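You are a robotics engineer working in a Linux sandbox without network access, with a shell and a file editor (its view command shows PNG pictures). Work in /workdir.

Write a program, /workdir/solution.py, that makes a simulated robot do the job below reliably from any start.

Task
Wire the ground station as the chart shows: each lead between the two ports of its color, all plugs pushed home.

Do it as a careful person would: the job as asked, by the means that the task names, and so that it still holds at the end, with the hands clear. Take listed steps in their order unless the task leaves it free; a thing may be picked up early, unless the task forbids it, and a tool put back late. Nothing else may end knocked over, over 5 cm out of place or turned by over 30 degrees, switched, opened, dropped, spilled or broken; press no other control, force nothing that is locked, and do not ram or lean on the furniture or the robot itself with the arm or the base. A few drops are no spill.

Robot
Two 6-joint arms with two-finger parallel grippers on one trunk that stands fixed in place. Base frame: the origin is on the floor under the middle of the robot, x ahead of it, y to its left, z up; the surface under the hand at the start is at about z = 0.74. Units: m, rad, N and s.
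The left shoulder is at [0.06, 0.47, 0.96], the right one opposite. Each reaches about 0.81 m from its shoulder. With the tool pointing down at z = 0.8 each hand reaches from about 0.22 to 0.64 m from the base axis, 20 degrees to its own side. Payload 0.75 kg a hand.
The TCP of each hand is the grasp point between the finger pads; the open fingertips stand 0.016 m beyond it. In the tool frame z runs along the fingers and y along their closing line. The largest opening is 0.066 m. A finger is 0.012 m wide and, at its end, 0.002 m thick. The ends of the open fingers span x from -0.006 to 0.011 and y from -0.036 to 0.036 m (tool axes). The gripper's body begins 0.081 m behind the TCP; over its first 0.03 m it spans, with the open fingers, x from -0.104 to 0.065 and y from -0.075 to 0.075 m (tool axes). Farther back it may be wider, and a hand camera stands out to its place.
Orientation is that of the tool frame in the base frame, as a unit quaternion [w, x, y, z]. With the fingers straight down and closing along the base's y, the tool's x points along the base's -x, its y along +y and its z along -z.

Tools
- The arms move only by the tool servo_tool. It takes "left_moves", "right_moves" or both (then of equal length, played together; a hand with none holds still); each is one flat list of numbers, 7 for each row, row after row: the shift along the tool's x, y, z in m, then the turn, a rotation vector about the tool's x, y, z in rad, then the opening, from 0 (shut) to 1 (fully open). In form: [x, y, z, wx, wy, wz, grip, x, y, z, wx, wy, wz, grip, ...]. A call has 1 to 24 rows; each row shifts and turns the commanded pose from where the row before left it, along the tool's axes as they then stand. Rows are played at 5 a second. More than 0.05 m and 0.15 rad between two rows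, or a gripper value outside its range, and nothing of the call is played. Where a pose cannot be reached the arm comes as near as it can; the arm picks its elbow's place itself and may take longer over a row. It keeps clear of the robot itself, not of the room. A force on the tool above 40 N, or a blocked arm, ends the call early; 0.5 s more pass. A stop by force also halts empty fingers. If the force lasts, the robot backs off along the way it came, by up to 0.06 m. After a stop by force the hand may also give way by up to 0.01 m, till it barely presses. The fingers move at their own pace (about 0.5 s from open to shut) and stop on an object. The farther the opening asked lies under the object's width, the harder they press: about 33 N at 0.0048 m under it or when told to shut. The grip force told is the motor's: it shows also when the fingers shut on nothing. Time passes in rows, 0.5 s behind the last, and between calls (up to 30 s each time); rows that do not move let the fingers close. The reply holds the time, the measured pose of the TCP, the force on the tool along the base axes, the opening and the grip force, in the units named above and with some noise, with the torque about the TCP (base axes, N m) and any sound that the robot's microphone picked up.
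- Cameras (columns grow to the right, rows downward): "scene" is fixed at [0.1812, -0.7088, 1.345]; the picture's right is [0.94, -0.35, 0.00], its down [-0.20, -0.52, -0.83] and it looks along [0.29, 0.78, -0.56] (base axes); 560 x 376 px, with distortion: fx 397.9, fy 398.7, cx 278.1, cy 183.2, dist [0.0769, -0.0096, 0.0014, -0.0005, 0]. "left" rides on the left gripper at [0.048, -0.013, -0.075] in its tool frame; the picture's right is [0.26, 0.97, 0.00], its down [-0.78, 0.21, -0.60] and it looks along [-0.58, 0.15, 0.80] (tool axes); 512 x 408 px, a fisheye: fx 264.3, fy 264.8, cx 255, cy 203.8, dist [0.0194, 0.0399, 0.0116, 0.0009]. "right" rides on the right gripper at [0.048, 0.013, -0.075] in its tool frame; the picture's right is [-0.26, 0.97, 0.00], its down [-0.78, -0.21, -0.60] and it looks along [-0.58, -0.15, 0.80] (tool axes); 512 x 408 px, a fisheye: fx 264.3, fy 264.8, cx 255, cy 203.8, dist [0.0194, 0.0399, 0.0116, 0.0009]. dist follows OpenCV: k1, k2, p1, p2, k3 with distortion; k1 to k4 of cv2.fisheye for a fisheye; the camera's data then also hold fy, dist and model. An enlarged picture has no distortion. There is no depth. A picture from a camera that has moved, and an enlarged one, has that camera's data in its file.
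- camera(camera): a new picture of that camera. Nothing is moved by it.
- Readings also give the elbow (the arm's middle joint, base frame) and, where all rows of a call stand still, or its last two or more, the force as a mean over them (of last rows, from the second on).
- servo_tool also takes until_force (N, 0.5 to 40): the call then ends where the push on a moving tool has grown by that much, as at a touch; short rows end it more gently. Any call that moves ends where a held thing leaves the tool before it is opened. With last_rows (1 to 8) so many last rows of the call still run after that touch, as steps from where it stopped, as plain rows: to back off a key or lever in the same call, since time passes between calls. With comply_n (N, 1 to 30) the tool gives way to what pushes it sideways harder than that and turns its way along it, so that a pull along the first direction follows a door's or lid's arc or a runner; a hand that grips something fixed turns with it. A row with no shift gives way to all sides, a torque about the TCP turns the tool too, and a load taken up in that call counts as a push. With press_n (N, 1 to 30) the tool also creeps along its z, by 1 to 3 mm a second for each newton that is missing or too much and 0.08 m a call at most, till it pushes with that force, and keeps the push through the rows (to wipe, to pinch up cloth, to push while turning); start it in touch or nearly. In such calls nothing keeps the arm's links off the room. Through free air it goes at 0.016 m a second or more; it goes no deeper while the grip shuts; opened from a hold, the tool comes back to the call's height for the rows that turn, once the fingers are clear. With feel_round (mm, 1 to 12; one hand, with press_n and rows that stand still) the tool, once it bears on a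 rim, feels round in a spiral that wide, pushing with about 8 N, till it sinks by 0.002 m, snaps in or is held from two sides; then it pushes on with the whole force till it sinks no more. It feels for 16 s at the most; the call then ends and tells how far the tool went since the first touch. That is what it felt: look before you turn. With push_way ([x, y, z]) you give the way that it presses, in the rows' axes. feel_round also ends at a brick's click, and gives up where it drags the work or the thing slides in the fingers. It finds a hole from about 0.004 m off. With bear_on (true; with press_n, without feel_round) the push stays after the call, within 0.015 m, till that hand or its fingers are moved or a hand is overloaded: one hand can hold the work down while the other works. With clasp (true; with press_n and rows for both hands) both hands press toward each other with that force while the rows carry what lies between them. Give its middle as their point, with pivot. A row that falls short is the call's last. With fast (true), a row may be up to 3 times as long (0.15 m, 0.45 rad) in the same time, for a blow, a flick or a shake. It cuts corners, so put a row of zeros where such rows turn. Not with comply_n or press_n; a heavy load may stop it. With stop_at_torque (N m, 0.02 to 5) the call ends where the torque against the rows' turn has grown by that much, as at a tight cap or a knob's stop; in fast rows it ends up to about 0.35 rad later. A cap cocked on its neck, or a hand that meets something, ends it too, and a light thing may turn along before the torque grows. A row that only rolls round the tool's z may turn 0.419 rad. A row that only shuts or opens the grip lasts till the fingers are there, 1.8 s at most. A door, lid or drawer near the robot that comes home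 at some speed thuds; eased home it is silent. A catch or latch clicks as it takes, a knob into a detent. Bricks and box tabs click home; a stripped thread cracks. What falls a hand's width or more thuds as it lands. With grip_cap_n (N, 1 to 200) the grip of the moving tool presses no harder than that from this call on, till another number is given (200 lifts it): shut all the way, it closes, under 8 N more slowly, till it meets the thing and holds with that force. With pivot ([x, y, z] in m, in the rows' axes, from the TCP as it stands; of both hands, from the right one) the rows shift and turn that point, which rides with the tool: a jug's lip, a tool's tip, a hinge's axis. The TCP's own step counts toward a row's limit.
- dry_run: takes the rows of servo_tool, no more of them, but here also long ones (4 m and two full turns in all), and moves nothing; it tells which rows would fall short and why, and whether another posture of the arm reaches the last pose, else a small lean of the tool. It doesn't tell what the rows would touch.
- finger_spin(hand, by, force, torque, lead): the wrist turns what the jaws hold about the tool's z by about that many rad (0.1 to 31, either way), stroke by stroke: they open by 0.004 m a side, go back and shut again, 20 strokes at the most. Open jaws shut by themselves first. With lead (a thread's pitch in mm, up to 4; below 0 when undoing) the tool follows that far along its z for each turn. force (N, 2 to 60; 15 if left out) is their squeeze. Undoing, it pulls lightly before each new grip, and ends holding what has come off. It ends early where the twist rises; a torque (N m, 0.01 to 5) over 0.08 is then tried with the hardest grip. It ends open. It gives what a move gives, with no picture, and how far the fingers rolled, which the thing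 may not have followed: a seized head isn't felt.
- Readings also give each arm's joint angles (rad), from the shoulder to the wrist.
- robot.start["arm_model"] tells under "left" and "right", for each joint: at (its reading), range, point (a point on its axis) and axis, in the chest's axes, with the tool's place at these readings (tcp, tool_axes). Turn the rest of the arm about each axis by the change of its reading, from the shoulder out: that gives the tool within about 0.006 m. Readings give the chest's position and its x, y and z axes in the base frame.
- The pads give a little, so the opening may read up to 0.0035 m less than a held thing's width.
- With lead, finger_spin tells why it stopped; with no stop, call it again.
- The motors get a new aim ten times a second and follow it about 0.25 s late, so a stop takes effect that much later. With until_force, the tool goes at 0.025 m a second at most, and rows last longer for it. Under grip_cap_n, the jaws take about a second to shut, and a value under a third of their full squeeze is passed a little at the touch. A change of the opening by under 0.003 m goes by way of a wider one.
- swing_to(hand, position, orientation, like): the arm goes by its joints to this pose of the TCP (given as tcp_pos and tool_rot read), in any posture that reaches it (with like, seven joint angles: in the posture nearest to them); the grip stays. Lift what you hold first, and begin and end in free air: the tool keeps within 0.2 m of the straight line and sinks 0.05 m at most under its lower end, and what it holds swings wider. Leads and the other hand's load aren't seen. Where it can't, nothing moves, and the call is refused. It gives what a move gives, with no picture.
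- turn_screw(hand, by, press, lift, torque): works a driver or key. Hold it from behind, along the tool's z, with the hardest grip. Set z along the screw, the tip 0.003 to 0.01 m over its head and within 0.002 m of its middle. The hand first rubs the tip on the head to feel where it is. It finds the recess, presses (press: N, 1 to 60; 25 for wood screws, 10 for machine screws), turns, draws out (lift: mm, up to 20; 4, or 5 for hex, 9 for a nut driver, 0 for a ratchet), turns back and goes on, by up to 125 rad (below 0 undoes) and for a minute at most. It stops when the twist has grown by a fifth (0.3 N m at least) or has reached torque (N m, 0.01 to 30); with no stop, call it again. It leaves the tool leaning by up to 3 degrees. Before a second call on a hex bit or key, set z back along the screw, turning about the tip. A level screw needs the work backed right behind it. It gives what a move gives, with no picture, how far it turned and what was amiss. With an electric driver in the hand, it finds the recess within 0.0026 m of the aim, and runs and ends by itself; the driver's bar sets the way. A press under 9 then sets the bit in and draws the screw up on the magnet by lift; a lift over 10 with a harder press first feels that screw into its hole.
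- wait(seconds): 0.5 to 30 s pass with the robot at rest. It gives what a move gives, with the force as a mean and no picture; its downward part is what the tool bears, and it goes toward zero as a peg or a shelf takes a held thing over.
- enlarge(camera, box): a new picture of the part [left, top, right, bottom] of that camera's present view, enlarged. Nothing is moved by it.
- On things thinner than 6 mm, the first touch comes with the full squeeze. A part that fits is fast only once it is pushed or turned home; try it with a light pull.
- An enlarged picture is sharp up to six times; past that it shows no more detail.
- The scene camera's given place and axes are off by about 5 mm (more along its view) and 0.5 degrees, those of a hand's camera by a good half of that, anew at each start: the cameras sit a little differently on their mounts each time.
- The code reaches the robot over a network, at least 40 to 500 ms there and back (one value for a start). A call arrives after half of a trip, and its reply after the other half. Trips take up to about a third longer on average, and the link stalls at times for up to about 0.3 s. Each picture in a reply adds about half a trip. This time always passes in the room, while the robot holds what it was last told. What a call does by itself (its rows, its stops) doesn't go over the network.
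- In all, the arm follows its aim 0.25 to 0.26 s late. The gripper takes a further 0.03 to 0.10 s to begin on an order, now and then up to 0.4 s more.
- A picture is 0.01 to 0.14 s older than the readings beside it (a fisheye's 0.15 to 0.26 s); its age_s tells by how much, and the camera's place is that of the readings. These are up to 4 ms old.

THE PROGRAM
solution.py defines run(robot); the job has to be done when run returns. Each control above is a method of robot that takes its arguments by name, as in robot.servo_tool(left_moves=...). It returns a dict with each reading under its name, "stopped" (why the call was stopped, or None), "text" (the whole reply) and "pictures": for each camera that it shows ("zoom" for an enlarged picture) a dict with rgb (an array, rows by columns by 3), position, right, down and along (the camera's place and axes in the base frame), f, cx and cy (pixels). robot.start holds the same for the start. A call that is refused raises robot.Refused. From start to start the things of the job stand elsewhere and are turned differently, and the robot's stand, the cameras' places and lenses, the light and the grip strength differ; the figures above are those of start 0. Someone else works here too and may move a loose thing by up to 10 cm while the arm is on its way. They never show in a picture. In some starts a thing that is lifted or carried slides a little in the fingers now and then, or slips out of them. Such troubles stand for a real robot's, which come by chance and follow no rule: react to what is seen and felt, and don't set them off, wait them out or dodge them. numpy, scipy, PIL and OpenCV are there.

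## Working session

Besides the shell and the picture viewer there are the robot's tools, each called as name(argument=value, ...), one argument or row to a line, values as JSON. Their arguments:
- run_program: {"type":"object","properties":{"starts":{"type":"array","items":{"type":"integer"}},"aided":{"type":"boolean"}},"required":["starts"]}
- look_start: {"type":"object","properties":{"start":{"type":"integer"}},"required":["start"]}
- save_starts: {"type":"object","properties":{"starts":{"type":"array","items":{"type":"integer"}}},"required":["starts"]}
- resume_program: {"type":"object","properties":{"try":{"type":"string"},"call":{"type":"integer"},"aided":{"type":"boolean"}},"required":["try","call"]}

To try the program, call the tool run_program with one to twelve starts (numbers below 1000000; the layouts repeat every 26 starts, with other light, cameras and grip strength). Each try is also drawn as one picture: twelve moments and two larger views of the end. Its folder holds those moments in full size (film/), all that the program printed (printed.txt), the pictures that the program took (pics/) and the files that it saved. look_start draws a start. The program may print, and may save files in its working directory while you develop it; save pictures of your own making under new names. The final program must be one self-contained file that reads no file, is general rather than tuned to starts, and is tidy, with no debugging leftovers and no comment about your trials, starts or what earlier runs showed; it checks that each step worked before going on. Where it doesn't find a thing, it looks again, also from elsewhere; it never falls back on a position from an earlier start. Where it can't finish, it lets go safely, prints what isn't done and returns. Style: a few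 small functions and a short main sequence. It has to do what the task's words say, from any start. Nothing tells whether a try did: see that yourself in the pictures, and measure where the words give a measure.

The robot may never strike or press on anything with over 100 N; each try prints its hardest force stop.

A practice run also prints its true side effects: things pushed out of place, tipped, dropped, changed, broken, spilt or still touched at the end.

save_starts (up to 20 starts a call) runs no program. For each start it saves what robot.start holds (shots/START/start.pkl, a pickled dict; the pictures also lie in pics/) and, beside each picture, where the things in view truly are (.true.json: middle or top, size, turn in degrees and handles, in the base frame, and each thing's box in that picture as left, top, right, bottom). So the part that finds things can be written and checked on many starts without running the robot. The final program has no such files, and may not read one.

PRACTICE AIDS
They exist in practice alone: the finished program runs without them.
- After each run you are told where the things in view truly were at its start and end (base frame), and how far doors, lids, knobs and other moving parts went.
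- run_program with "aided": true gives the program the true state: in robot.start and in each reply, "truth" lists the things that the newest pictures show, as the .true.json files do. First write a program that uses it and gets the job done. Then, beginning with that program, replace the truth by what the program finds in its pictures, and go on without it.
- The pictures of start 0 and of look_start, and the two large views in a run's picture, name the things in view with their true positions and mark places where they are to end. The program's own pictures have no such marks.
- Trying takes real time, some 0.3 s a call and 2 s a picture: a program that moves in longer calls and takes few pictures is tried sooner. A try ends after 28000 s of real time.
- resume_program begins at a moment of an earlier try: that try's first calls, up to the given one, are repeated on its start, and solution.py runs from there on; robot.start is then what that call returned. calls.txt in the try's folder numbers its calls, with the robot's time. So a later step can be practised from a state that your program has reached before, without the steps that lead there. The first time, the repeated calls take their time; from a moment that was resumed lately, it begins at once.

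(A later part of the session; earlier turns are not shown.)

run_program(
  starts=[144,137,163,189,162,168,170,178,179,181,174,156],
  aided=true,
)

```text
start 144: the program ran to its end; ended at 1022 s after 932 calls; force stops 0; side effects: none; picture: runs/029_start144/film.png
truly, at the start (base frame, m): red lead middle [0.417, -0.08, 0.744]; red plug middle [0.467, 0.161, 0.746], turned 170.0 degrees; red plug middle [0.369, -0.321, 0.746], turned 172.0 degrees; blue lead middle [0.428, -0.157, 0.744]; blue plug middle [0.485, 0.083, 0.746], turned 169.0 degrees; blue plug middle [0.367, -0.394, 0.746], turned 168.0 degrees; yellow lead middle [0.436, -0.117, 0.743]; yellow plug middle [0.406, 0.132, 0.746], turned -177.0 degrees; yellow plug middle [0.456, -0.365, 0.746], turned -176.0 degrees; green lead middle [0.296, -0.055, 0.743]; green plug middle [0.308, 0.194, 0.746], turned 177.0 degrees; green plug middle [0.284, -0.305, 0.746], turned 177.0 degrees; blue stick end middle [0.395, 0.315, 0.759], turned -90.0 degrees; blue stick end middle [0.445, 0.315, 0.759], turned -90.0 degrees; peg block middle [0.42, 0.315, 0.747], turned -90.0 degrees; wiring chart middle [0.707, 0.034, 0.923], turned -89.0 degrees
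truly, at the end (base frame, m): red lead middle [0.392, 0.082, 0.759]; red plug middle [0.517, 0.17, 0.78], turned 90.0 degrees; red plug middle [0.516, 0.014, 0.78], turned -94.0 degrees; blue lead middle [0.41, -0.191, 0.756]; blue plug middle [0.517, -0.045, 0.78], turned 90.0 degrees; blue plug middle [0.517, -0.31, 0.78], turned -88.0 degrees; yellow lead middle [0.401, -0.015, 0.756]; yellow plug middle [0.519, 0.11, 0.78], turned 91.0 degrees; yellow plug middle [0.519, -0.14, 0.78], turned -91.0 degrees; green lead middle [0.392, -0.284, 0.759]; green plug middle [0.519, -0.2, 0.78], turned 89.0 degrees; green plug middle [0.519, -0.37, 0.78], turned -89.0 degrees; blue stick end middle [0.395, 0.315, 0.759], turned -90.0 degrees; stick gimbal middle [0.38, 0.385, 0.762], turned -90.0 degrees; peg block middle [0.42, 0.315, 0.747], turned -90.0 degrees; blue stick end middle [0.445, 0.315, 0.759], turned -90.0 degrees
All eight plugs are home.

start 137: the program ran to its end; ended at 2591 s after 2266 calls; force stops 0; side effects: none; picture: runs/029_start137/film.png
truly, at the start (base frame, m): red lead middle [0.454, 0.036, 0.743]; red plug middle [0.491, 0.275, 0.746], turned -175.0 degrees; red plug middle [0.394, -0.201, 0.746], turned 173.0 degrees; blue lead middle [0.379, 0.113, 0.743]; blue plug middle [0.345, 0.359, 0.746], turned -173.0 degrees; blue plug middle [0.419, -0.132, 0.746], turned -172.0 degrees; yellow lead middle [0.456, -0.026, 0.744]; yellow plug middle [0.415, 0.22, 0.746], turned -170.0 degrees; yellow plug middle [0.487, -0.274, 0.746], turned -171.0 degrees; green lead middle [0.273, 0.095, 0.743]; green plug middle [0.272, 0.345, 0.746], turned -180.0 degrees; green plug middle [0.274, -0.155, 0.746],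 turned -180.0 degrees
truly, at the end (base frame, m): red lead middle [0.403, 0.203, 0.755]; red plug middle [0.516, 0.27, 0.78], turned 89.0 degrees; red plug middle [0.517, 0.115, 0.78], turned -87.0 degrees; blue lead middle [0.419, -0.097, 0.765]; blue plug middle [0.517, -0.21, 0.78], turned 38.0 degrees; blue plug middle [0.517, 0.055, 0.78], turned -90.0 degrees; yellow lead middle [0.456, 0.114, 0.758]; yellow plug middle [0.519, 0.21, 0.78], turned -91.0 degrees; yellow plug middle [0.519, -0.04, 0.78], turned -91.0 degrees; green lead middle [0.392, -0.182, 0.757]; green plug middle [0.519, -0.1, 0.78], turned 90.0 degrees; green plug middle [0.519, -0.27, 0.78], turned -90.0 degrees; blue stick end middle [0.395, 0.415, 0.759], turned -90.0 degrees; peg block middle [0.42, 0.415, 0.747], turned -90.0 degrees; blue stick end middle [0.445, 0.415, 0.759], turned -90.0 degrees; stick gimbal middle [0.384, 0.484, 0.762], turned -92.0 degrees
All eight plugs are home.

start 163: the program ran to its end; ended at 2828 s after 2018 calls; force stops 1, the hardest at 40 N; side effects: none; picture: runs/029_start163/film.png
truly, at the start (base frame, m): red lead middle [0.454, 0.037, 0.743]; red plug middle [0.491, 0.275, 0.746], turned -175.0 degrees; red plug middle [0.394, -0.201, 0.746], turned 173.0 degrees; blue lead middle [0.378, 0.114, 0.743]; blue plug middle [0.345, 0.359, 0.746], turned -173.0 degrees; blue plug middle [0.419, -0.131, 0.746], turned -172.0 degrees; yellow lead middle [0.456, -0.026, 0.744]; yellow plug middle [0.415, 0.22, 0.746], turned -170.0 degrees; yellow plug middle [0.487, -0.274, 0.746], turned -171.0 degrees; green lead middle [0.273, 0.095, 0.743]; green plug middle [0.272, 0.345, 0.746], turned -180.0 degrees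; green plug middle [0.274, -0.155, 0.746], turned -180.0 degrees; wiring chart middle [0.713, 0.037, 0.923], turned -95.0 degrees
truly, at the end (base frame, m): red lead middle [0.401, 0.18, 0.759]; red plug middle [0.516, 0.269, 0.78], turned 94.0 degrees; red plug middle [0.517, 0.114, 0.78], turned -87.0 degrees; blue lead middle [0.43, -0.112, 0.768]; blue plug middle [0.516, 0.054, 0.78], turned -87.0 degrees; blue plug middle [0.517, -0.21, 0.78], turned -90.0 degrees; yellow lead middle [0.421, 0.091, 0.758]; yellow plug middle [0.519, 0.21, 0.78], turned -89.0 degrees; yellow plug middle [0.519, -0.04, 0.78], turned 92.0 degrees; green lead middle [0.265, 0.096, 0.743]; green plug middle [0.272, 0.345, 0.746], turned 180.0 degrees; green plug middle [0.274, -0.155, 0.746], turned -179.0 degrees; blue stick end middle [0.395, 0.415, 0.759], turned -90.0 degrees; peg block middle [0.42, 0.415, 0.747], turned -90.0 degrees; blue stick end middle [0.445, 0.415, 0.759], turned -90.0 degrees; stick gimbal middle [0.38, 0.485, 0.762], turned -90.0 degrees
Not pushed home: RECORDER OUT, MONITOR AV

start 189: the program ran to its end; ended at 3016 s after 2678 calls; force stops 0; side effects: none; picture: runs/029_start189/film.png
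truly, at the start (base frame, m): red lead middle [0.454, 0.036, 0.743]; red plug middle [0.491, 0.275, 0.746], turned -175.0 degrees; red plug middle [0.394, -0.201, 0.746], turned 173.0 degrees; blue lead middle [0.379, 0.113, 0.743]; blue plug middle [0.345, 0.359, 0.746], turned -173.0 degrees; blue plug middle [0.419, -0.132, 0.746], turned -172.0 degrees; yellow lead middle [0.456, -0.026, 0.744]; yellow plug middle [0.415, 0.22, 0.746], turned -170.0 degrees; yellow plug middle [0.487, -0.274, 0.746], turned -171.0 degrees; green lead middle [0.273, 0.095, 0.743]; green plug middle [0.272, 0.345, 0.746], turned -180.0 degrees; green plug middle [0.274, -0.155, 0.746], turned -180.0 degrees; blue stick end middle [0.395, 0.415, 0.759], turned -90.0 degrees; blue stick end middle [0.445, 0.415, 0.759], turned -90.0 degrees; peg block middle [0.42, 0.415, 0.747], turned -90.0 degrees; wiring chart middle [0.713, 0.037, 0.923], turned -95.0 degrees
truly, at the end (base frame, m): red lead middle [0.396, 0.167, 0.759]; red plug middle [0.517, 0.27, 0.78], turned 92.0 degrees; red plug middle [0.516, 0.114, 0.78], turned 90.0 degrees; blue lead middle [0.199, -0.104, 0.731]; blue plug middle [0.248, 0.064, 0.746], turned -57.0 degrees; blue plug middle [0.347, -0.144, 0.746], turned 130.0 degrees; yellow lead middle [0.425, 0.108, 0.759]; yellow plug middle [0.519, 0.21, 0.78], turned -89.0 degrees; yellow plug middle [0.519, -0.04, 0.78], turned -91.0 degrees; green lead middle [0.392, -0.182, 0.758]; green plug middle [0.519, -0.1, 0.78], turned 91.0 degrees; green plug middle [0.519, -0.27, 0.78], turned -89.0 degrees; blue stick end middle [0.395, 0.415, 0.759], turned -90.0 degrees; peg block middle [0.42, 0.415, 0.747], turned -90.0 degrees; stick gimbal middle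 [0.38, 0.485, 0.762], turned -90.0 degrees; stick gimbal middle [0.465, 0.485, 0.762], turned -90.0 degrees
Not pushed home: POWER B, MONITOR DC

start 162: the program ran to its end; ended at 993 s after 1045 calls; force stops 0; side effects: none; picture: runs/029_start162/film.png
truly, at the start (base frame, m): red lead middle [0.427, 0.108, 0.743]; red plug middle [0.481, 0.35, 0.746], turned 167.0 degrees; red plug middle [0.372, -0.133, 0.746], turned 167.0 degrees; blue lead middle [0.346, 0.107, 0.743]; blue plug middle [0.362, 0.354, 0.746], turned 177.0 degrees; blue plug middle [0.332, -0.14, 0.746], turned 177.0 degrees; yellow lead middle [0.442, -0.004, 0.743]; yellow plug middle [0.498, 0.24, 0.746], turned 167.0 degrees; yellow plug middle [0.384, -0.247, 0.746], turned 167.0 degrees; green lead middle [0.277, 0.079, 0.743]; green plug middle [0.281, 0.329, 0.746], turned 179.0 degrees; green plug middle [0.272, -0.171, 0.746], turned 179.0 degrees; blue stick end middle [0.395, 0.465, 0.759], turned -90.0 degrees
truly, at the end (base frame, m): red lead middle [0.393, 0.232, 0.757]; red plug middle [0.517, 0.32, 0.78], turned 91.0 degrees; red plug middle [0.517, 0.165, 0.78], turned -91.0 degrees; blue lead middle [0.406, -0.022, 0.756]; blue plug middle [0.517, 0.105, 0.78], turned 94.0 degrees; blue plug middle [0.516, -0.16, 0.78], turned -90.0 degrees; yellow lead middle [0.406, 0.134, 0.757]; yellow plug middle [0.519, 0.26, 0.78], turned -89.0 degrees; yellow plug middle [0.519, 0.01, 0.78], turned 92.0 degrees; green lead middle [0.392, -0.134, 0.759]; green plug middle [0.519, -0.05, 0.78], turned 88.0 degrees; green plug middle [0.519, -0.22, 0.78], turned -89.0 degrees; blue stick end middle [0.395, 0.465, 0.759], turned -90.0 degrees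; peg block middle [0.42, 0.465, 0.747], turned -90.0 degrees; blue stick end middle [0.445, 0.465, 0.759], turned -90.0 degrees; stick gimbal middle [0.38, 0.535, 0.762], turned -90.0 degrees
All eight plugs are home.

start 168: the program ran to its end; ended at 1041 s after 1087 calls; force stops 0; side effects: none; picture: runs/029_start168/film.png
truly, at the start (base frame, m): red lead middle [0.433, 0.111, 0.743]; red plug middle [0.374, 0.352, 0.746], turned -172.0 degrees; red plug middle [0.507, -0.127, 0.746], turned -165.0 degrees; blue lead middle [0.386, -0.001, 0.743]; blue plug middle [0.46, 0.219, 0.746], turned 136.0 degrees; blue plug middle [0.36, -0.244, 0.746], turned 166.0 degrees; yellow lead middle [0.429, 0.023, 0.743]; yellow plug middle [0.405, 0.27, 0.746], turned 167.0 degrees; yellow plug middle [0.465, -0.224, 0.746], turned -173.0 degrees; green lead middle [0.315, -0.009, 0.743]; green plug middle [0.343, 0.24, 0.746], turned 174.0 degrees; green plug middle [0.287, -0.257, 0.746], turned 174.0 degrees; blue stick end middle [0.395, 0.415, 0.759], turned -90.0 degrees; blue stick end middle [0.445, 0.415, 0.759], turned -90.0 degrees; peg block middle [0.42, 0.415, 0.747], turned -90.0 degrees; wiring chart middle [0.727, 0.095, 0.923], turned -91.0 degrees
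truly, at the end (base frame, m): red lead middle [0.4, 0.163, 0.758]; red plug middle [0.517, 0.27, 0.78], turned 89.0 degrees; red plug middle [0.517, 0.115, 0.78], turned -89.0 degrees; blue lead middle [0.407, -0.083, 0.756]; blue plug middle [0.517, 0.055, 0.78], turned 91.0 degrees; blue plug middle [0.517, -0.21, 0.78], turned -86.0 degrees; yellow lead middle [0.4, 0.087, 0.758]; yellow plug middle [0.519, 0.21, 0.78], turned 91.0 degrees; yellow plug middle [0.519, -0.04, 0.78], turned -90.0 degrees; green lead middle [0.392, -0.18, 0.758]; green plug middle [0.519, -0.1, 0.78], turned 89.0 degrees; green plug middle [0.519, -0.27, 0.78], turned -90.0 degrees; blue stick end middle [0.395, 0.415, 0.759], turned -90.0 degrees; peg block middle [0.42, 0.415, 0.747], turned -90.0 degrees; blue stick end middle [0.445, 0.415, 0.759], turned -90.0 degrees; stick gimbal middle [0.38, 0.485, 0.762], turned -90.0 degrees
All eight plugs are home.

start 170: the program ran to its end; ended at 946 s after 925 calls; force stops 0; side effects: none; picture: runs/029_start170/film.png
truly, at the start (base frame, m): red lead middle [0.417, -0.08, 0.744]; red plug middle [0.467, 0.161, 0.746], turned 170.0 degrees; red plug middle [0.369, -0.321, 0.746], turned 172.0 degrees; blue lead middle [0.428, -0.156, 0.744]; blue plug middle [0.485, 0.083, 0.746], turned 169.0 degrees; blue plug middle [0.368, -0.394, 0.746], turned 168.0 degrees; yellow lead middle [0.436, -0.116, 0.743]; yellow plug middle [0.406, 0.132, 0.746], turned -177.0 degrees; yellow plug middle [0.456, -0.365, 0.746], turned -176.0 degrees; green lead middle [0.296, -0.055, 0.743]; green plug middle [0.308, 0.194, 0.746], turned 177.0 degrees; green plug middle [0.285, -0.305, 0.746], turned 177.0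 degrees; blue stick end middle [0.395, 0.315, 0.759], turned -90.0 degrees; blue stick end middle [0.445, 0.315, 0.759], turned -90.0 degrees; peg block middle [0.42, 0.315, 0.747], turned -90.0 degrees; wiring chart middle [0.707, 0.034, 0.923], turned -89.0 degrees
truly, at the end (base frame, m): red lead middle [0.391, 0.086, 0.759]; red plug middle [0.517, 0.17, 0.78], turned 91.0 degrees; red plug middle [0.517, 0.015, 0.78], turned -88.0 degrees; blue lead middle [0.406, -0.177, 0.758]; blue plug middle [0.517, -0.045, 0.78], turned 89.0 degrees; blue plug middle [0.517, -0.31, 0.78], turned -89.0 degrees; yellow lead middle [0.4, -0.015, 0.756]; yellow plug middle [0.519, 0.11, 0.78], turned 91.0 degrees; yellow plug middle [0.519, -0.14, 0.78], turned -90.0 degrees; green lead middle [0.392, -0.284, 0.759]; green plug middle [0.519, -0.2, 0.78], turned 89.0 degrees; green plug middle [0.519, -0.37, 0.78], turned -89.0 degrees; blue stick end middle [0.395, 0.315, 0.759], turned -90.0 degrees; stick gimbal middle [0.38, 0.385, 0.762], turned -90.0 degrees; peg block middle [0.42, 0.315, 0.747], turned -90.0 degrees; blue stick end middle [0.445, 0.315, 0.759], turned -90.0 degrees
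All eight plugs are home.

start 178: the program ran to its end; ended at 3001 s after 2491 calls; force stops 0; side effects: none; picture: runs/029_start178/film.png
truly, at the start (base frame, m): red lead middle [0.426, -0.017, 0.744]; red plug middle [0.488, 0.221, 0.746], turned 168.0 degrees; red plug middle [0.381, -0.257, 0.746], turned 175.0 degrees; blue lead middle [0.35, 0.108, 0.743]; blue plug middle [0.301, 0.349, 0.746], turned -172.0 degrees; blue plug middle [0.389, -0.134, 0.746], turned -174.0 degrees; yellow lead middle [0.437, 0.013, 0.743]; yellow plug middle [0.439, 0.262, 0.746], turned 177.0 degrees; yellow plug middle [0.443, -0.233, 0.746], turned 178.0 degrees; green lead middle [0.331, 0.175, 0.743]; green plug middle [0.331, 0.423, 0.746], turned -178.0 degrees; green plug middle [0.344, -0.073, 0.746], turned -172.0 degrees; blue stick end middle [0.395, 0.465, 0.759], turned -90.0 degrees; blue stick end middle [0.445, 0.465, 0.759], turned -90.0 degrees; peg block middle [0.42, 0.465, 0.747], turned -90.0 degrees; stick gimbal middle [0.38, 0.535, 0.762], turned -90.0 degrees
truly, at the end (base frame, m): red lead middle [0.421, 0.191, 0.765]; red plug middle [0.517, 0.32, 0.78], turned 91.0 degrees; red plug middle [0.517, 0.165, 0.78], turned -91.0 degrees; blue lead middle [0.416, -0.028, 0.759]; blue plug middle [0.516, -0.159, 0.78], turned -89.0 degrees; yellow lead middle [0.343, 0.179, 0.75]; yellow plug middle [0.519, 0.26, 0.78], turned 91.0 degrees; yellow plug middle [0.38, 0.009, 0.746], turned -118.0 degrees; green lead middle [0.423, -0.085, 0.762]; green plug middle [0.519, -0.05, 0.78], turned -90.0 degrees; green plug middle [0.519, -0.22, 0.78], turned -90.0 degrees; blue stick end middle [0.395, 0.465, 0.759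], turned -90.0 degrees; blue stick end middle [0.445, 0.465, 0.759], turned -90.0 degrees; peg block middle [0.42, 0.465, 0.747], turned -90.0 degrees; stick gimbal middle [0.38, 0.535, 0.762], turned -90.0 degrees; stick gimbal middle [0.465, 0.535, 0.762], turned -90.0 degrees
Not pushed home: RECORDER IN

start 179: the program ran to its end; ended at 906 s after 950 calls; force stops 0; side effects: none; picture: runs/029_start179/film.png
truly, at the start (base frame, m): red lead middle [0.371, 0.013, 0.743]; red plug middle [0.389, 0.26, 0.746], turned 176.0 degrees; red plug middle [0.353, -0.234, 0.746], turned 176.0 degrees; blue lead middle [0.41, 0.064, 0.743]; blue plug middle [0.425, 0.311, 0.746], turned 177.0 degrees; blue plug middle [0.398, -0.183, 0.746], turned 177.0 degrees; yellow lead middle [0.47, -0.028, 0.743]; yellow plug middle [0.444, 0.22, 0.746], turned -174.0 degrees; yellow plug middle [0.494, -0.277, 0.746], turned -174.0 degrees; green lead middle [0.309, 0.071, 0.743]; green plug middle [0.352, 0.318, 0.746], turned 170.0 degrees; green plug middle [0.265, -0.175, 0.746], turned 170.0 degrees; blue stick end middle [0.395, 0.415, 0.759], turned -90.0 degrees; blue stick end middle [0.445, 0.415, 0.759], turned -90.0 degrees; peg block middle [0.42, 0.415, 0.747], turned -90.0 degrees; wiring chart middle [0.697, 0.064, 0.923], turned -83.0 degrees
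truly, at the end (base frame, m): red lead middle [0.393, 0.177, 0.758]; red plug middle [0.517, 0.27, 0.78], turned 90.0 degrees; red plug middle [0.516, 0.115, 0.78], turned -88.0 degrees; blue lead middle [0.405, -0.078, 0.757]; blue plug middle [0.516, 0.055, 0.779], turned 98.0 degrees; blue plug middle [0.517, -0.21, 0.78], turned -90.0 degrees; yellow lead middle [0.4, 0.087, 0.757]; yellow plug middle [0.519, 0.21, 0.78], turned 92.0 degrees; green lead middle [0.392, -0.184, 0.758]; green plug middle [0.519, -0.1, 0.78], turned 88.0 degrees; green plug middle [0.519, -0.27, 0.78], turned -90.0 degrees; blue stick end middle [0.395, 0.415, 0.759], turned -90.0 degrees; peg block middle [0.42, 0.415, 0.747], turned -90.0 degrees; blue stick end middle [0.445, 0.415, 0.759], turned -90.0 degrees; stick gimbal middle [0.38, 0.485, 0.762], turned -90.0 degrees; stick gimbal middle [0.465, 0.485, 0.762], turned -90.0 degrees
All eight plugs are home.

start 181: the program ran to its end; ended at 1349 s after 1245 calls; force stops 1, the hardest at 50 N; side effects: none; picture: runs/029_start181/film.png
truly, at the start (base frame, m): red lead middle [0.351, 0.121, 0.743]; red plug middle [0.308, 0.365, 0.746], turned -169.0 degrees; red plug middle [0.398, -0.12, 0.746], turned -174.0 degrees; blue lead middle [0.379, 0.131, 0.744]; blue plug middle [0.44, 0.371, 0.746], turned 168.0 degrees; blue plug middle [0.333, -0.11, 0.746], turned 175.0 degrees; yellow lead middle [0.396, 0.006, 0.743]; yellow plug middle [0.457, 0.246, 0.746], turned 169.0 degrees; yellow plug middle [0.366, -0.239, 0.746], turned -175.0 degrees; green lead middle [0.237, 0.007, 0.743]; green plug middle [0.242, 0.257, 0.746], turned 179.0 degrees; green plug middle [0.233, -0.243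, 0.746], turned 179.0 degrees; blue stick end middle [0.445, 0.465, 0.759], turned -90.0 degrees; blue stick end middle [0.395, 0.465, 0.759], turned -90.0 degrees; peg block middle [0.42, 0.465, 0.747], turned -90.0 degrees; stick gimbal middle [0.465, 0.535, 0.762], turned -90.0 degrees
truly, at the end (base frame, m): red lead middle [0.406, 0.224, 0.756]; red plug middle [0.517, 0.32, 0.78], turned 89.0 degrees; red plug middle [0.517, 0.165, 0.78], turned -92.0 degrees; blue lead middle [0.405, -0.03, 0.756]; blue plug middle [0.517, 0.106, 0.78], turned 88.0 degrees; blue plug middle [0.517, -0.16, 0.78], turned -90.0 degrees; yellow lead middle [0.425, 0.149, 0.757]; yellow plug middle [0.519, 0.26, 0.78], turned 92.0 degrees; yellow plug middle [0.519, 0.01, 0.78], turned -89.0 degrees; green lead middle [0.39, -0.142, 0.763]; green plug middle [0.519, -0.05, 0.78], turned 91.0 degrees; green plug middle [0.519, -0.22, 0.78], turned 90.0 degrees; blue stick end middle [0.395, 0.465, 0.759], turned -90.0 degrees; peg block middle [0.42, 0.465, 0.747], turned -90.0 degrees; blue stick end middle [0.445, 0.465, 0.759], turned -90.0 degrees; stick gimbal middle [0.38, 0.535, 0.762], turned -90.0 degrees
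All eight plugs are home.

start 174: the program ran to its end; ended at 1104 s after 1117 calls; force stops 0; side effects: none; picture: runs/029_start174/film.png
truly, at the start (base frame, m): red lead middle [0.447, -0.027, 0.744]; red plug middle [0.49, 0.216, 0.746], turned 166.0 degrees; red plug middle [0.445, -0.273, 0.746], turned -172.0 degrees; blue lead middle [0.411, -0.128, 0.744]; blue plug middle [0.467, 0.109, 0.746], turned 165.0 degrees; blue plug middle [0.35, -0.363, 0.746], turned 171.0 degrees; yellow lead middle [0.393, -0.04, 0.744]; yellow plug middle [0.321, 0.198, 0.746], turned -167.0 degrees; yellow plug middle [0.461, -0.277, 0.746], turned -172.0 degrees; green lead middle [0.226, -0.118, 0.743]; green plug middle [0.227, 0.132, 0.746], turned 180.0 degrees; green plug middle [0.225, -0.368, 0.746], turned 180.0 degrees; blue stick end middle [0.395, 0.315, 0.759], turned -90.0 degrees; wiring chart middle [0.716, -0.085, 0.923], turned -87.0 degrees; blue stick end middle [0.445, 0.315, 0.759], turned -90.0 degrees; peg block middle [0.42, 0.315, 0.747], turned -90.0 degrees
truly, at the end (base frame, m): red lead middle [0.395, 0.072, 0.757]; red plug middle [0.517, 0.17, 0.78], turned 91.0 degrees; red plug middle [0.517, 0.015, 0.78], turned -85.0 degrees; blue lead middle [0.404, -0.178, 0.757]; blue plug middle [0.517, -0.045, 0.78], turned 96.0 degrees; blue plug middle [0.516, -0.31, 0.78], turned -92.0 degrees; yellow lead middle [0.406, -0.041, 0.761]; yellow plug middle [0.519, 0.11, 0.78], turned 91.0 degrees; yellow plug middle [0.519, -0.14, 0.78], turned -89.0 degrees; green lead middle [0.392, -0.283, 0.758]; green plug middle [0.519, -0.2, 0.78], turned 89.0 degrees; green plug middle [0.519, -0.37, 0.78],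 turned 88.0 degrees; blue stick end middle [0.395, 0.315, 0.759], turned -90.0 degrees; stick gimbal middle [0.38, 0.385, 0.762], turned -90.0 degrees; peg block middle [0.42, 0.315, 0.747], turned -90.0 degrees; blue stick end middle [0.445, 0.315, 0.759], turned -90.0 degrees
All eight plugs are home.

start 156: the program ran to its end; ended at 1217 s after 1188 calls; force stops 0; side effects: none; picture: runs/029_start156/film.png
truly, at the start (base frame, m): red lead middle [0.43, 0.129, 0.744]; red plug middle [0.488, 0.363, 0.746], turned 177.0 degrees; red plug middle [0.369, -0.104, 0.746], turned 178.0 degrees; blue lead middle [0.315, -0.03, 0.743]; blue plug middle [0.33, 0.217, 0.746], turned 177.0 degrees; blue plug middle [0.303, -0.278, 0.746], turned 177.0 degrees; yellow lead middle [0.439, -0.002, 0.743]; yellow plug middle [0.418, 0.247, 0.746], turned -179.0 degrees; yellow plug middle [0.458, -0.251, 0.746], turned -176.0 degrees; green lead middle [0.284, 0.059, 0.743]; green plug middle [0.311, 0.307, 0.746], turned 174.0 degrees; green plug middle [0.256, -0.19, 0.746], turned 174.0 degrees; blue stick end middle [0.395, 0.415, 0.759], turned -90.0 degrees; blue stick end middle [0.445, 0.415, 0.759], turned -90.0 degrees; peg block middle [0.42, 0.415, 0.747], turned -90.0 degrees; stick gimbal middle [0.38, 0.485, 0.762], turned -90.0 degrees
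truly, at the end (base frame, m): red lead middle [0.394, 0.172, 0.76]; red plug middle [0.516, 0.27, 0.78], turned 89.0 degrees; red plug middle [0.517, 0.115, 0.779], turned -86.0 degrees; blue lead middle [0.405, -0.078, 0.758]; blue plug middle [0.517, 0.055, 0.78], turned 86.0 degrees; blue plug middle [0.517, -0.21, 0.78], turned -89.0 degrees; yellow lead middle [0.4, 0.084, 0.757]; yellow plug middle [0.519, 0.21, 0.78], turned 90.0 degrees; yellow plug middle [0.519, -0.04, 0.78], turned -90.0 degrees; green lead middle [0.392, -0.183, 0.757]; green plug middle [0.519, -0.1, 0.78], turned 95.0 degrees; green plug middle [0.519, -0.27, 0.78], turned -90.0 degrees; blue stick end middle [0.395, 0.415, 0.759], turned -90.0 degrees; peg block middle [0.42, 0.415, 0.747], turned -90.0 degrees; blue stick end middle [0.445, 0.415, 0.759], turned -90.0 degrees; stick gimbal middle [0.38, 0.485, 0.762], turned -90.0 degrees
All eight plugs are home.
```

```bash
cd /workdir && cat dev/q.sh && dev/q.sh 029_start163 029_start189
```

```text
#!/bin/bash
# very compact: tugs, troubles and missed pushes
for r in "$@"; do f=runs/$r/notes.txt; [ -f $f ] || f=runs/$r/printed.txt
echo "== $r"
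awk '/ push /{last=$0; if(index($0,"snap")) {last=""; skip=1} else if(skip){last=""}; next} {if(last!="")print "MISS" last; last=""; skip=0}
/ handle /{printf "%s%s %s %s%s%s %s %s\n", "", $1, substr($3,8), $4 " " $5, "] ", substr($7,6), substr($8,5), ($10=="crowded=True"?"crowded":"") ($11=="pinned=0.00"?"":" " $11)}
/ tug /{print "      " $0} /fit failed|resync| again /{print "      " $0} /^[a-zA-Z]/{print "   !! " $0}' $f | cut -c1-130; done
== 029_start163
101 red at=[0.480 0.273] RECEIVERDC None 
       101 tug arm=left at=[0.477 0.217 0.746] angles=[-65.1 0.0 30.0] end=[0.390 0.200 0.747] room=26.00
155 red at=[0.406 0.279] RECEIVERDC left 
179 red at=[0.406 0.279] RECEIVERDC left 
203 red at=[0.406 0.279] RECEIVERDC left 
280 red at=[0.399 -0.186] POWERA None 
       280 tug arm=left at=[0.423 0.135 0.746] angles=[-105.9 0.0 30.0] end=[0.360 0.240 0.747] room=26.00
340 red at=[0.399 -0.073] POWERA left 
423 yellow at=[0.396 0.310] RECEIVERAV left crowded
447 blue at=[0.459 -0.007] MONITORDC None 
       447 tug arm=left at=[0.353 0.211 0.746] angles=[-79.4 0.0 30.0] end=[0.300 0.240 0.746] room=26.00
       494 again w=10.90
MISS 504 push err=[10.4 -1.0 -1.1] push=20.00 F[-31.0 11.3 8.6] w11.0  true [0.517, 0.115, 0.78] -88.0 91
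537 blue at=[0.492 0.072] MONITORDC None 
       537 tug arm=left at=[0.292 0.290 0.746] angles=[-103.1 0.0 30.0] end=[0.300 0.360 0.746] room=26.00
601 blue at=[0.479 0.105] MONITORDC None crowded
       601 tug arm=left at=[0.398 0.177 0.746] angles=[-69.8 0.0 30.0] end=[0.330 0.200 0.746] room=26.00
   !! from close by, the blue cable did not lie to hand
651 blue at=[0.479 0.105] MONITORDC None 
       651 tug arm=left at=[0.409 0.169 0.746] angles=[-14.6 0.0 30.0] end=[0.300 0.040 0.746] room=16.00
   !! the blue lead did not lie to hand where it had been seen
704 yellow at=[0.490 -0.119] RECORDERIN None 
       704 tug arm=left at=[0.507 -0.016 0.746] angles=[-31.0 0.0 30.0] end=[0.330 0.040 0.747] room=26.00
   !! from close by, the yellow cable did not lie to hand
757 blue at=[0.479 0.105] MONITORDC None 
       757 tug arm=left at=[0.409 0.168 0.746] angles=[-13.9 0.0 30.0] end=[0.300 0.040 0.746] room=16.00
   !! the blue lead did not lie to hand where it had been seen
810 blue at=[0.336 0.500] POWERB None 
       810 tug arm=left at=[0.321 0.454 0.746] angles=[62.6 0.0 30.0] end=[0.300 0.360 0.746] room=26.00
874 blue at=[0.329 0.415] POWERB left 
   !! the left arm did not get through: stopped in row 1 (left hand): the force on the tool passed its limit at 40 N (the readings
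934 blue at=[0.326 0.426] POWERB left 
1021 blue at=[0.480 0.107] MONITORDC None  pinned=0.10
      1021 tug arm=right at=[0.362 0.054 0.746] angles=[0.8 0.0 30.0] end=[0.300 -0.000 0.746] room=26.00
   !! the fingers missed the blue lead
1086 blue at=[0.480 0.108] MONITORDC None  pinned=0.10
      1086 tug arm=right at=[0.366 0.028 0.746] angles=[5.2 0.0 30.0] end=[0.300 -0.000 0.746] room=26.00
   !! the fingers missed the blue lead
1153 yellow at=[0.346 0.306] RECEIVERAV left 
1229 yellow at=[0.487 -0.119] RECORDERIN None 
      1229 tug arm=left at=[0.505 -0.012 0.746] angles=[-38.9 0.0 30.0] end=[0.330 0.040 0.747] room=26.00
   !! the yellow lead did not lie to hand where it had been seen
1292 yellow at=[0.487 -0.119] RECORDERIN None 
      1292 tug arm=left at=[0.506 -0.015 0.746] angles=[-38.8 0.0 30.0] end=[0.330 -0.000 0.747] room=26.00
   !! the yellow lead did not lie to hand where it had been seen
1355 blue at=[0.497 0.115] MONITORDC None 
      1355 tug arm=left at=[0.381 0.146 0.746] angles=[-10.4 -0.0 30.0] end=[0.300 -0.000 0.746] room=16.00
1435 yellow at=[0.488 -0.120] RECORDERIN None 
      1435 tug arm=right at=[0.493 -0.017 0.746] angles=[-9.5 0.0 30.0] end=[0.330 -0.000 0.747] room=26.00
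   !! the right arm did not get through: out of reach
1490 yellow at=[0.486 -0.120] RECORDERIN None 
      1490 tug arm=left at=[0.501 -0.016 0.746] angles=[-47.9 0.0 30.0] end=[0.360 -0.000 0.747] room=26.00
   !! the fingers missed the yellow lead
1568 yellow at=[0.496 -0.134] RECORDERIN None 
      1568 tug arm=left at=[0.494 -0.014 0.746] angles=[-48.5 0.0 30.0] end=[0.360 -0.000 0.747] room=26.00
      1618 again w=11.00
MISS1629 push err=[7.2 -0.9 -1.0] push=25.00 F[-31.5 5.9 2.2] w11.0  true [0.519, 0.21, 0.78] -90.0 91
1672 yellow at=[0.445 -0.107] RECORDERIN right 
1755 blue at=[0.442 0.137] MONITORDC None  pinned=0.14
      1755 tug arm=left at=[0.298 0.108 0.746] angles=[-146.0 0.0 30.0] end=[0.270 -0.000 0.746] room=26.00
1838 blue at=[0.411 0.134] MONITORDC None  pinned=0.15
      1838 tug arm=left at=[0.277 0.024 0.746] angles=[-99.2 0.0 30.0] end=[0.330 -0.080 0.746] room=26.00
   !! the left arm did not get through: out of reach
   !! the left arm did not get through: out of reach
   !! the left arm did not get through: out of reach
1923 blue at=[0.389 0.046] MONITORDC right  pinned=0.15
   !! Not pushed home: RECORDER OUT, MONITOR AV
== 029_start189
101 red at=[0.477 0.275] RECEIVERDC None 
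       101 tug arm=left at=[0.476 0.229 0.746] angles=[67.3 0.0 30.0] end=[0.390 0.200 0.747] room=26.00
156 red at=[0.386 0.276] RECEIVERDC left 
234 red at=[0.399 -0.185] POWERA None 
       234 tug arm=left at=[0.424 0.135 0.746] angles=[-105.1 0.0 30.0] end=[0.360 0.240 0.747] room=26.00
290 red at=[0.397 -0.073] POWERA left 
368 blue at=[0.496 0.005] MONITORDC None 
       368 tug arm=left at=[0.345 0.187 0.746] angles=[-71.6 0.0 30.0] end=[0.330 0.240 0.747] room=26.00
433 blue at=[0.492 0.036] MONITORDC None 
       433 tug arm=left at=[0.312 0.327 0.746] angles=[90.3 0.0 30.0] end=[0.270 0.360 0.746] room=26.00
499 blue at=[0.491 0.060] MONITORDC None 
499 yellow at=[0.487 -0.129] RECORDERIN None 
499 green at=[0.273 -0.166] MONITORAV right 
580 blue at=[0.491 0.060] MONITORDC None 
580 yellow at=[0.486 -0.129] RECORDERIN None 
580 green at=[0.255 0.112] RECORDEROUT right 
666 blue at=[0.491 0.060] MONITORDC None 
666 yellow at=[0.486 -0.130] RECORDERIN None 
690 blue at=[0.492 0.059] MONITORDC None 
690 yellow at=[0.491 -0.128] RECORDERIN None 
       690 tug arm=left at=[0.508 -0.007 0.746] angles=[-28.3 0.0 30.0] end=[0.300 -0.000 0.747] room=26.00
   !! the yellow lead did not lie to hand where it had been seen
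756 blue at=[0.491 0.060] MONITORDC None 
756 yellow at=[0.364 0.308] RECEIVERAV left 
833 yellow at=[0.482 -0.128] RECORDERIN None 
       833 tug arm=left at=[0.501 -0.005 0.746] angles=[-44.5 0.0 30.0] end=[0.330 -0.000 0.747] room=26.00
   !! the yellow lead did not lie to hand where it had been seen
904 blue at=[0.498 0.061] MONITORDC None crowded
       904 tug arm=left at=[0.336 0.234 0.746] angles=[-75.3 0.0 30.0] end=[0.300 0.280 0.747] room=26.00
987 yellow at=[0.485 -0.123] RECORDERIN None 
1011 yellow at=[0.490 -0.122] RECORDERIN None 
1035 yellow at=[0.490 -0.122] RECORDERIN None 
      1035 tug arm=right at=[0.483 0.015 0.746] angles=[62.1 0.0 30.0] end=[0.420 0.080 0.747] room=26.00
1117 blue at=[0.495 0.122] MONITORDC None  pinned=0.05
      1117 tug arm=left at=[0.313 0.239 0.746] angles=[107.8 0.0 30.0] end=[0.300 0.360 0.746] room=26.00
1202 yellow at=[0.371 -0.059] RECORDERIN left 
1226 yellow at=[0.356 -0.047] RECORDERIN left 
1250 yellow at=[0.356 -0.047] RECORDERIN left 
1331 blue at=[0.434 0.148] POWERB left crowded
1355 blue at=[0.433 0.149] POWERB left crowded
1379 blue at=[0.433 0.149] MONITORDC None  pinned=0.03
      1379 tug arm=left at=[0.290 0.228 0.746] angles=[-10.5 0.0 30.0] end=[0.300 -0.040 0.746] room=26.00
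1468 blue at=[0.210 0.250] POWERB None 
      1468 tug arm=left at=[0.384 0.064 0.746] angles=[-117.9 0.0 30.0] end=[0.390 -0.040 0.746] room=26.00
1556 blue at=[0.209 0.245] POWERB None 
      1556 tug arm=right at=[0.401 -0.031 0.746] angles=[63.7 0.0 30.0] end=[0.360 -0.280 0.746] room=26.00
1693 blue at=[0.399 -0.238] POWERB None 
      1693 tug arm=right at=[0.348 -0.289 0.746] angles=[-3.0 0.0 30.0] end=[0.330 -0.040 0.746] room=26.00
1828 blue at=[0.356 -0.114] POWERB None  pinned=0.02
      1828 tug arm=right at=[0.256 0.039 0.746] angles=[98.2 0.0 30.0] end=[0.300 0.120 0.746] room=26.00
   !! the blue lead did not lie to hand where it had been seen
1952 blue at=[0.364 -0.126] POWERB None  pinned=0.02
      1952 tug arm=right at=[0.288 -0.170 0.746] angles=[-2.9 0.0 30.0] end=[0.300 -0.000 0.746] room=26.00
   !! the right arm did not get through: out of reach
2073 blue at=[0.364 -0.126] POWERB None  pinned=0.02
      2073 tug arm=right at=[0.263 -0.167 0.746] angles=[142.3 0.0 30.0] end=[0.300 0.040 0.746] room=26.00
   !! the right arm did not get through: out of reach
2191 blue at=[0.363 -0.126] POWERB None  pinned=0.02
      2191 tug arm=right at=[0.284 -0.168 0.746] angles=[-1.3 0.0 30.0] end=[0.300 -0.000 0.746] room=26.00
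   !! the right arm did not get through: out of reach
2323 blue at=[0.357 -0.135] POWERB None  pinned=0.02
      2323 tug arm=right at=[0.268 -0.180 0.746] angles=[148.9 0.0 30.0] end=[0.300 0.040 0.746] room=26.00
   !! the right arm did not get through: out of reach
2393 blue at=[0.357 -0.136] MONITORDC None 
2417 blue at=[0.357 -0.136] MONITORDC None 
2441 blue at=[0.357 -0.136] MONITORDC None 
      2441 tug arm=right at=[0.283 -0.179 0.746] angles=[4.1 0.0 30.0] end=[0.300 -0.000 0.746] room=26.00
   !! the right arm did not get through: out of reach
   !! the right arm did not get through: out of reach
   !! the right arm did not get through: out of reach
   !! the right arm did not get through: out of reach
2576 blue at=[0.354 -0.138] POWERB None  pinned=0.02
      2576 tug arm=right at=[0.293 -0.191 0.746] angles=[10.3 0.0 30.0] end=[0.300 -0.000 0.746] room=26.00
   !! the right arm did not get through: out of reach
   !! the right arm did not get through: out of reach
   !! the right arm did not get through: out of reach
   !! Not pushed home: POWER B, MONITOR DC
```

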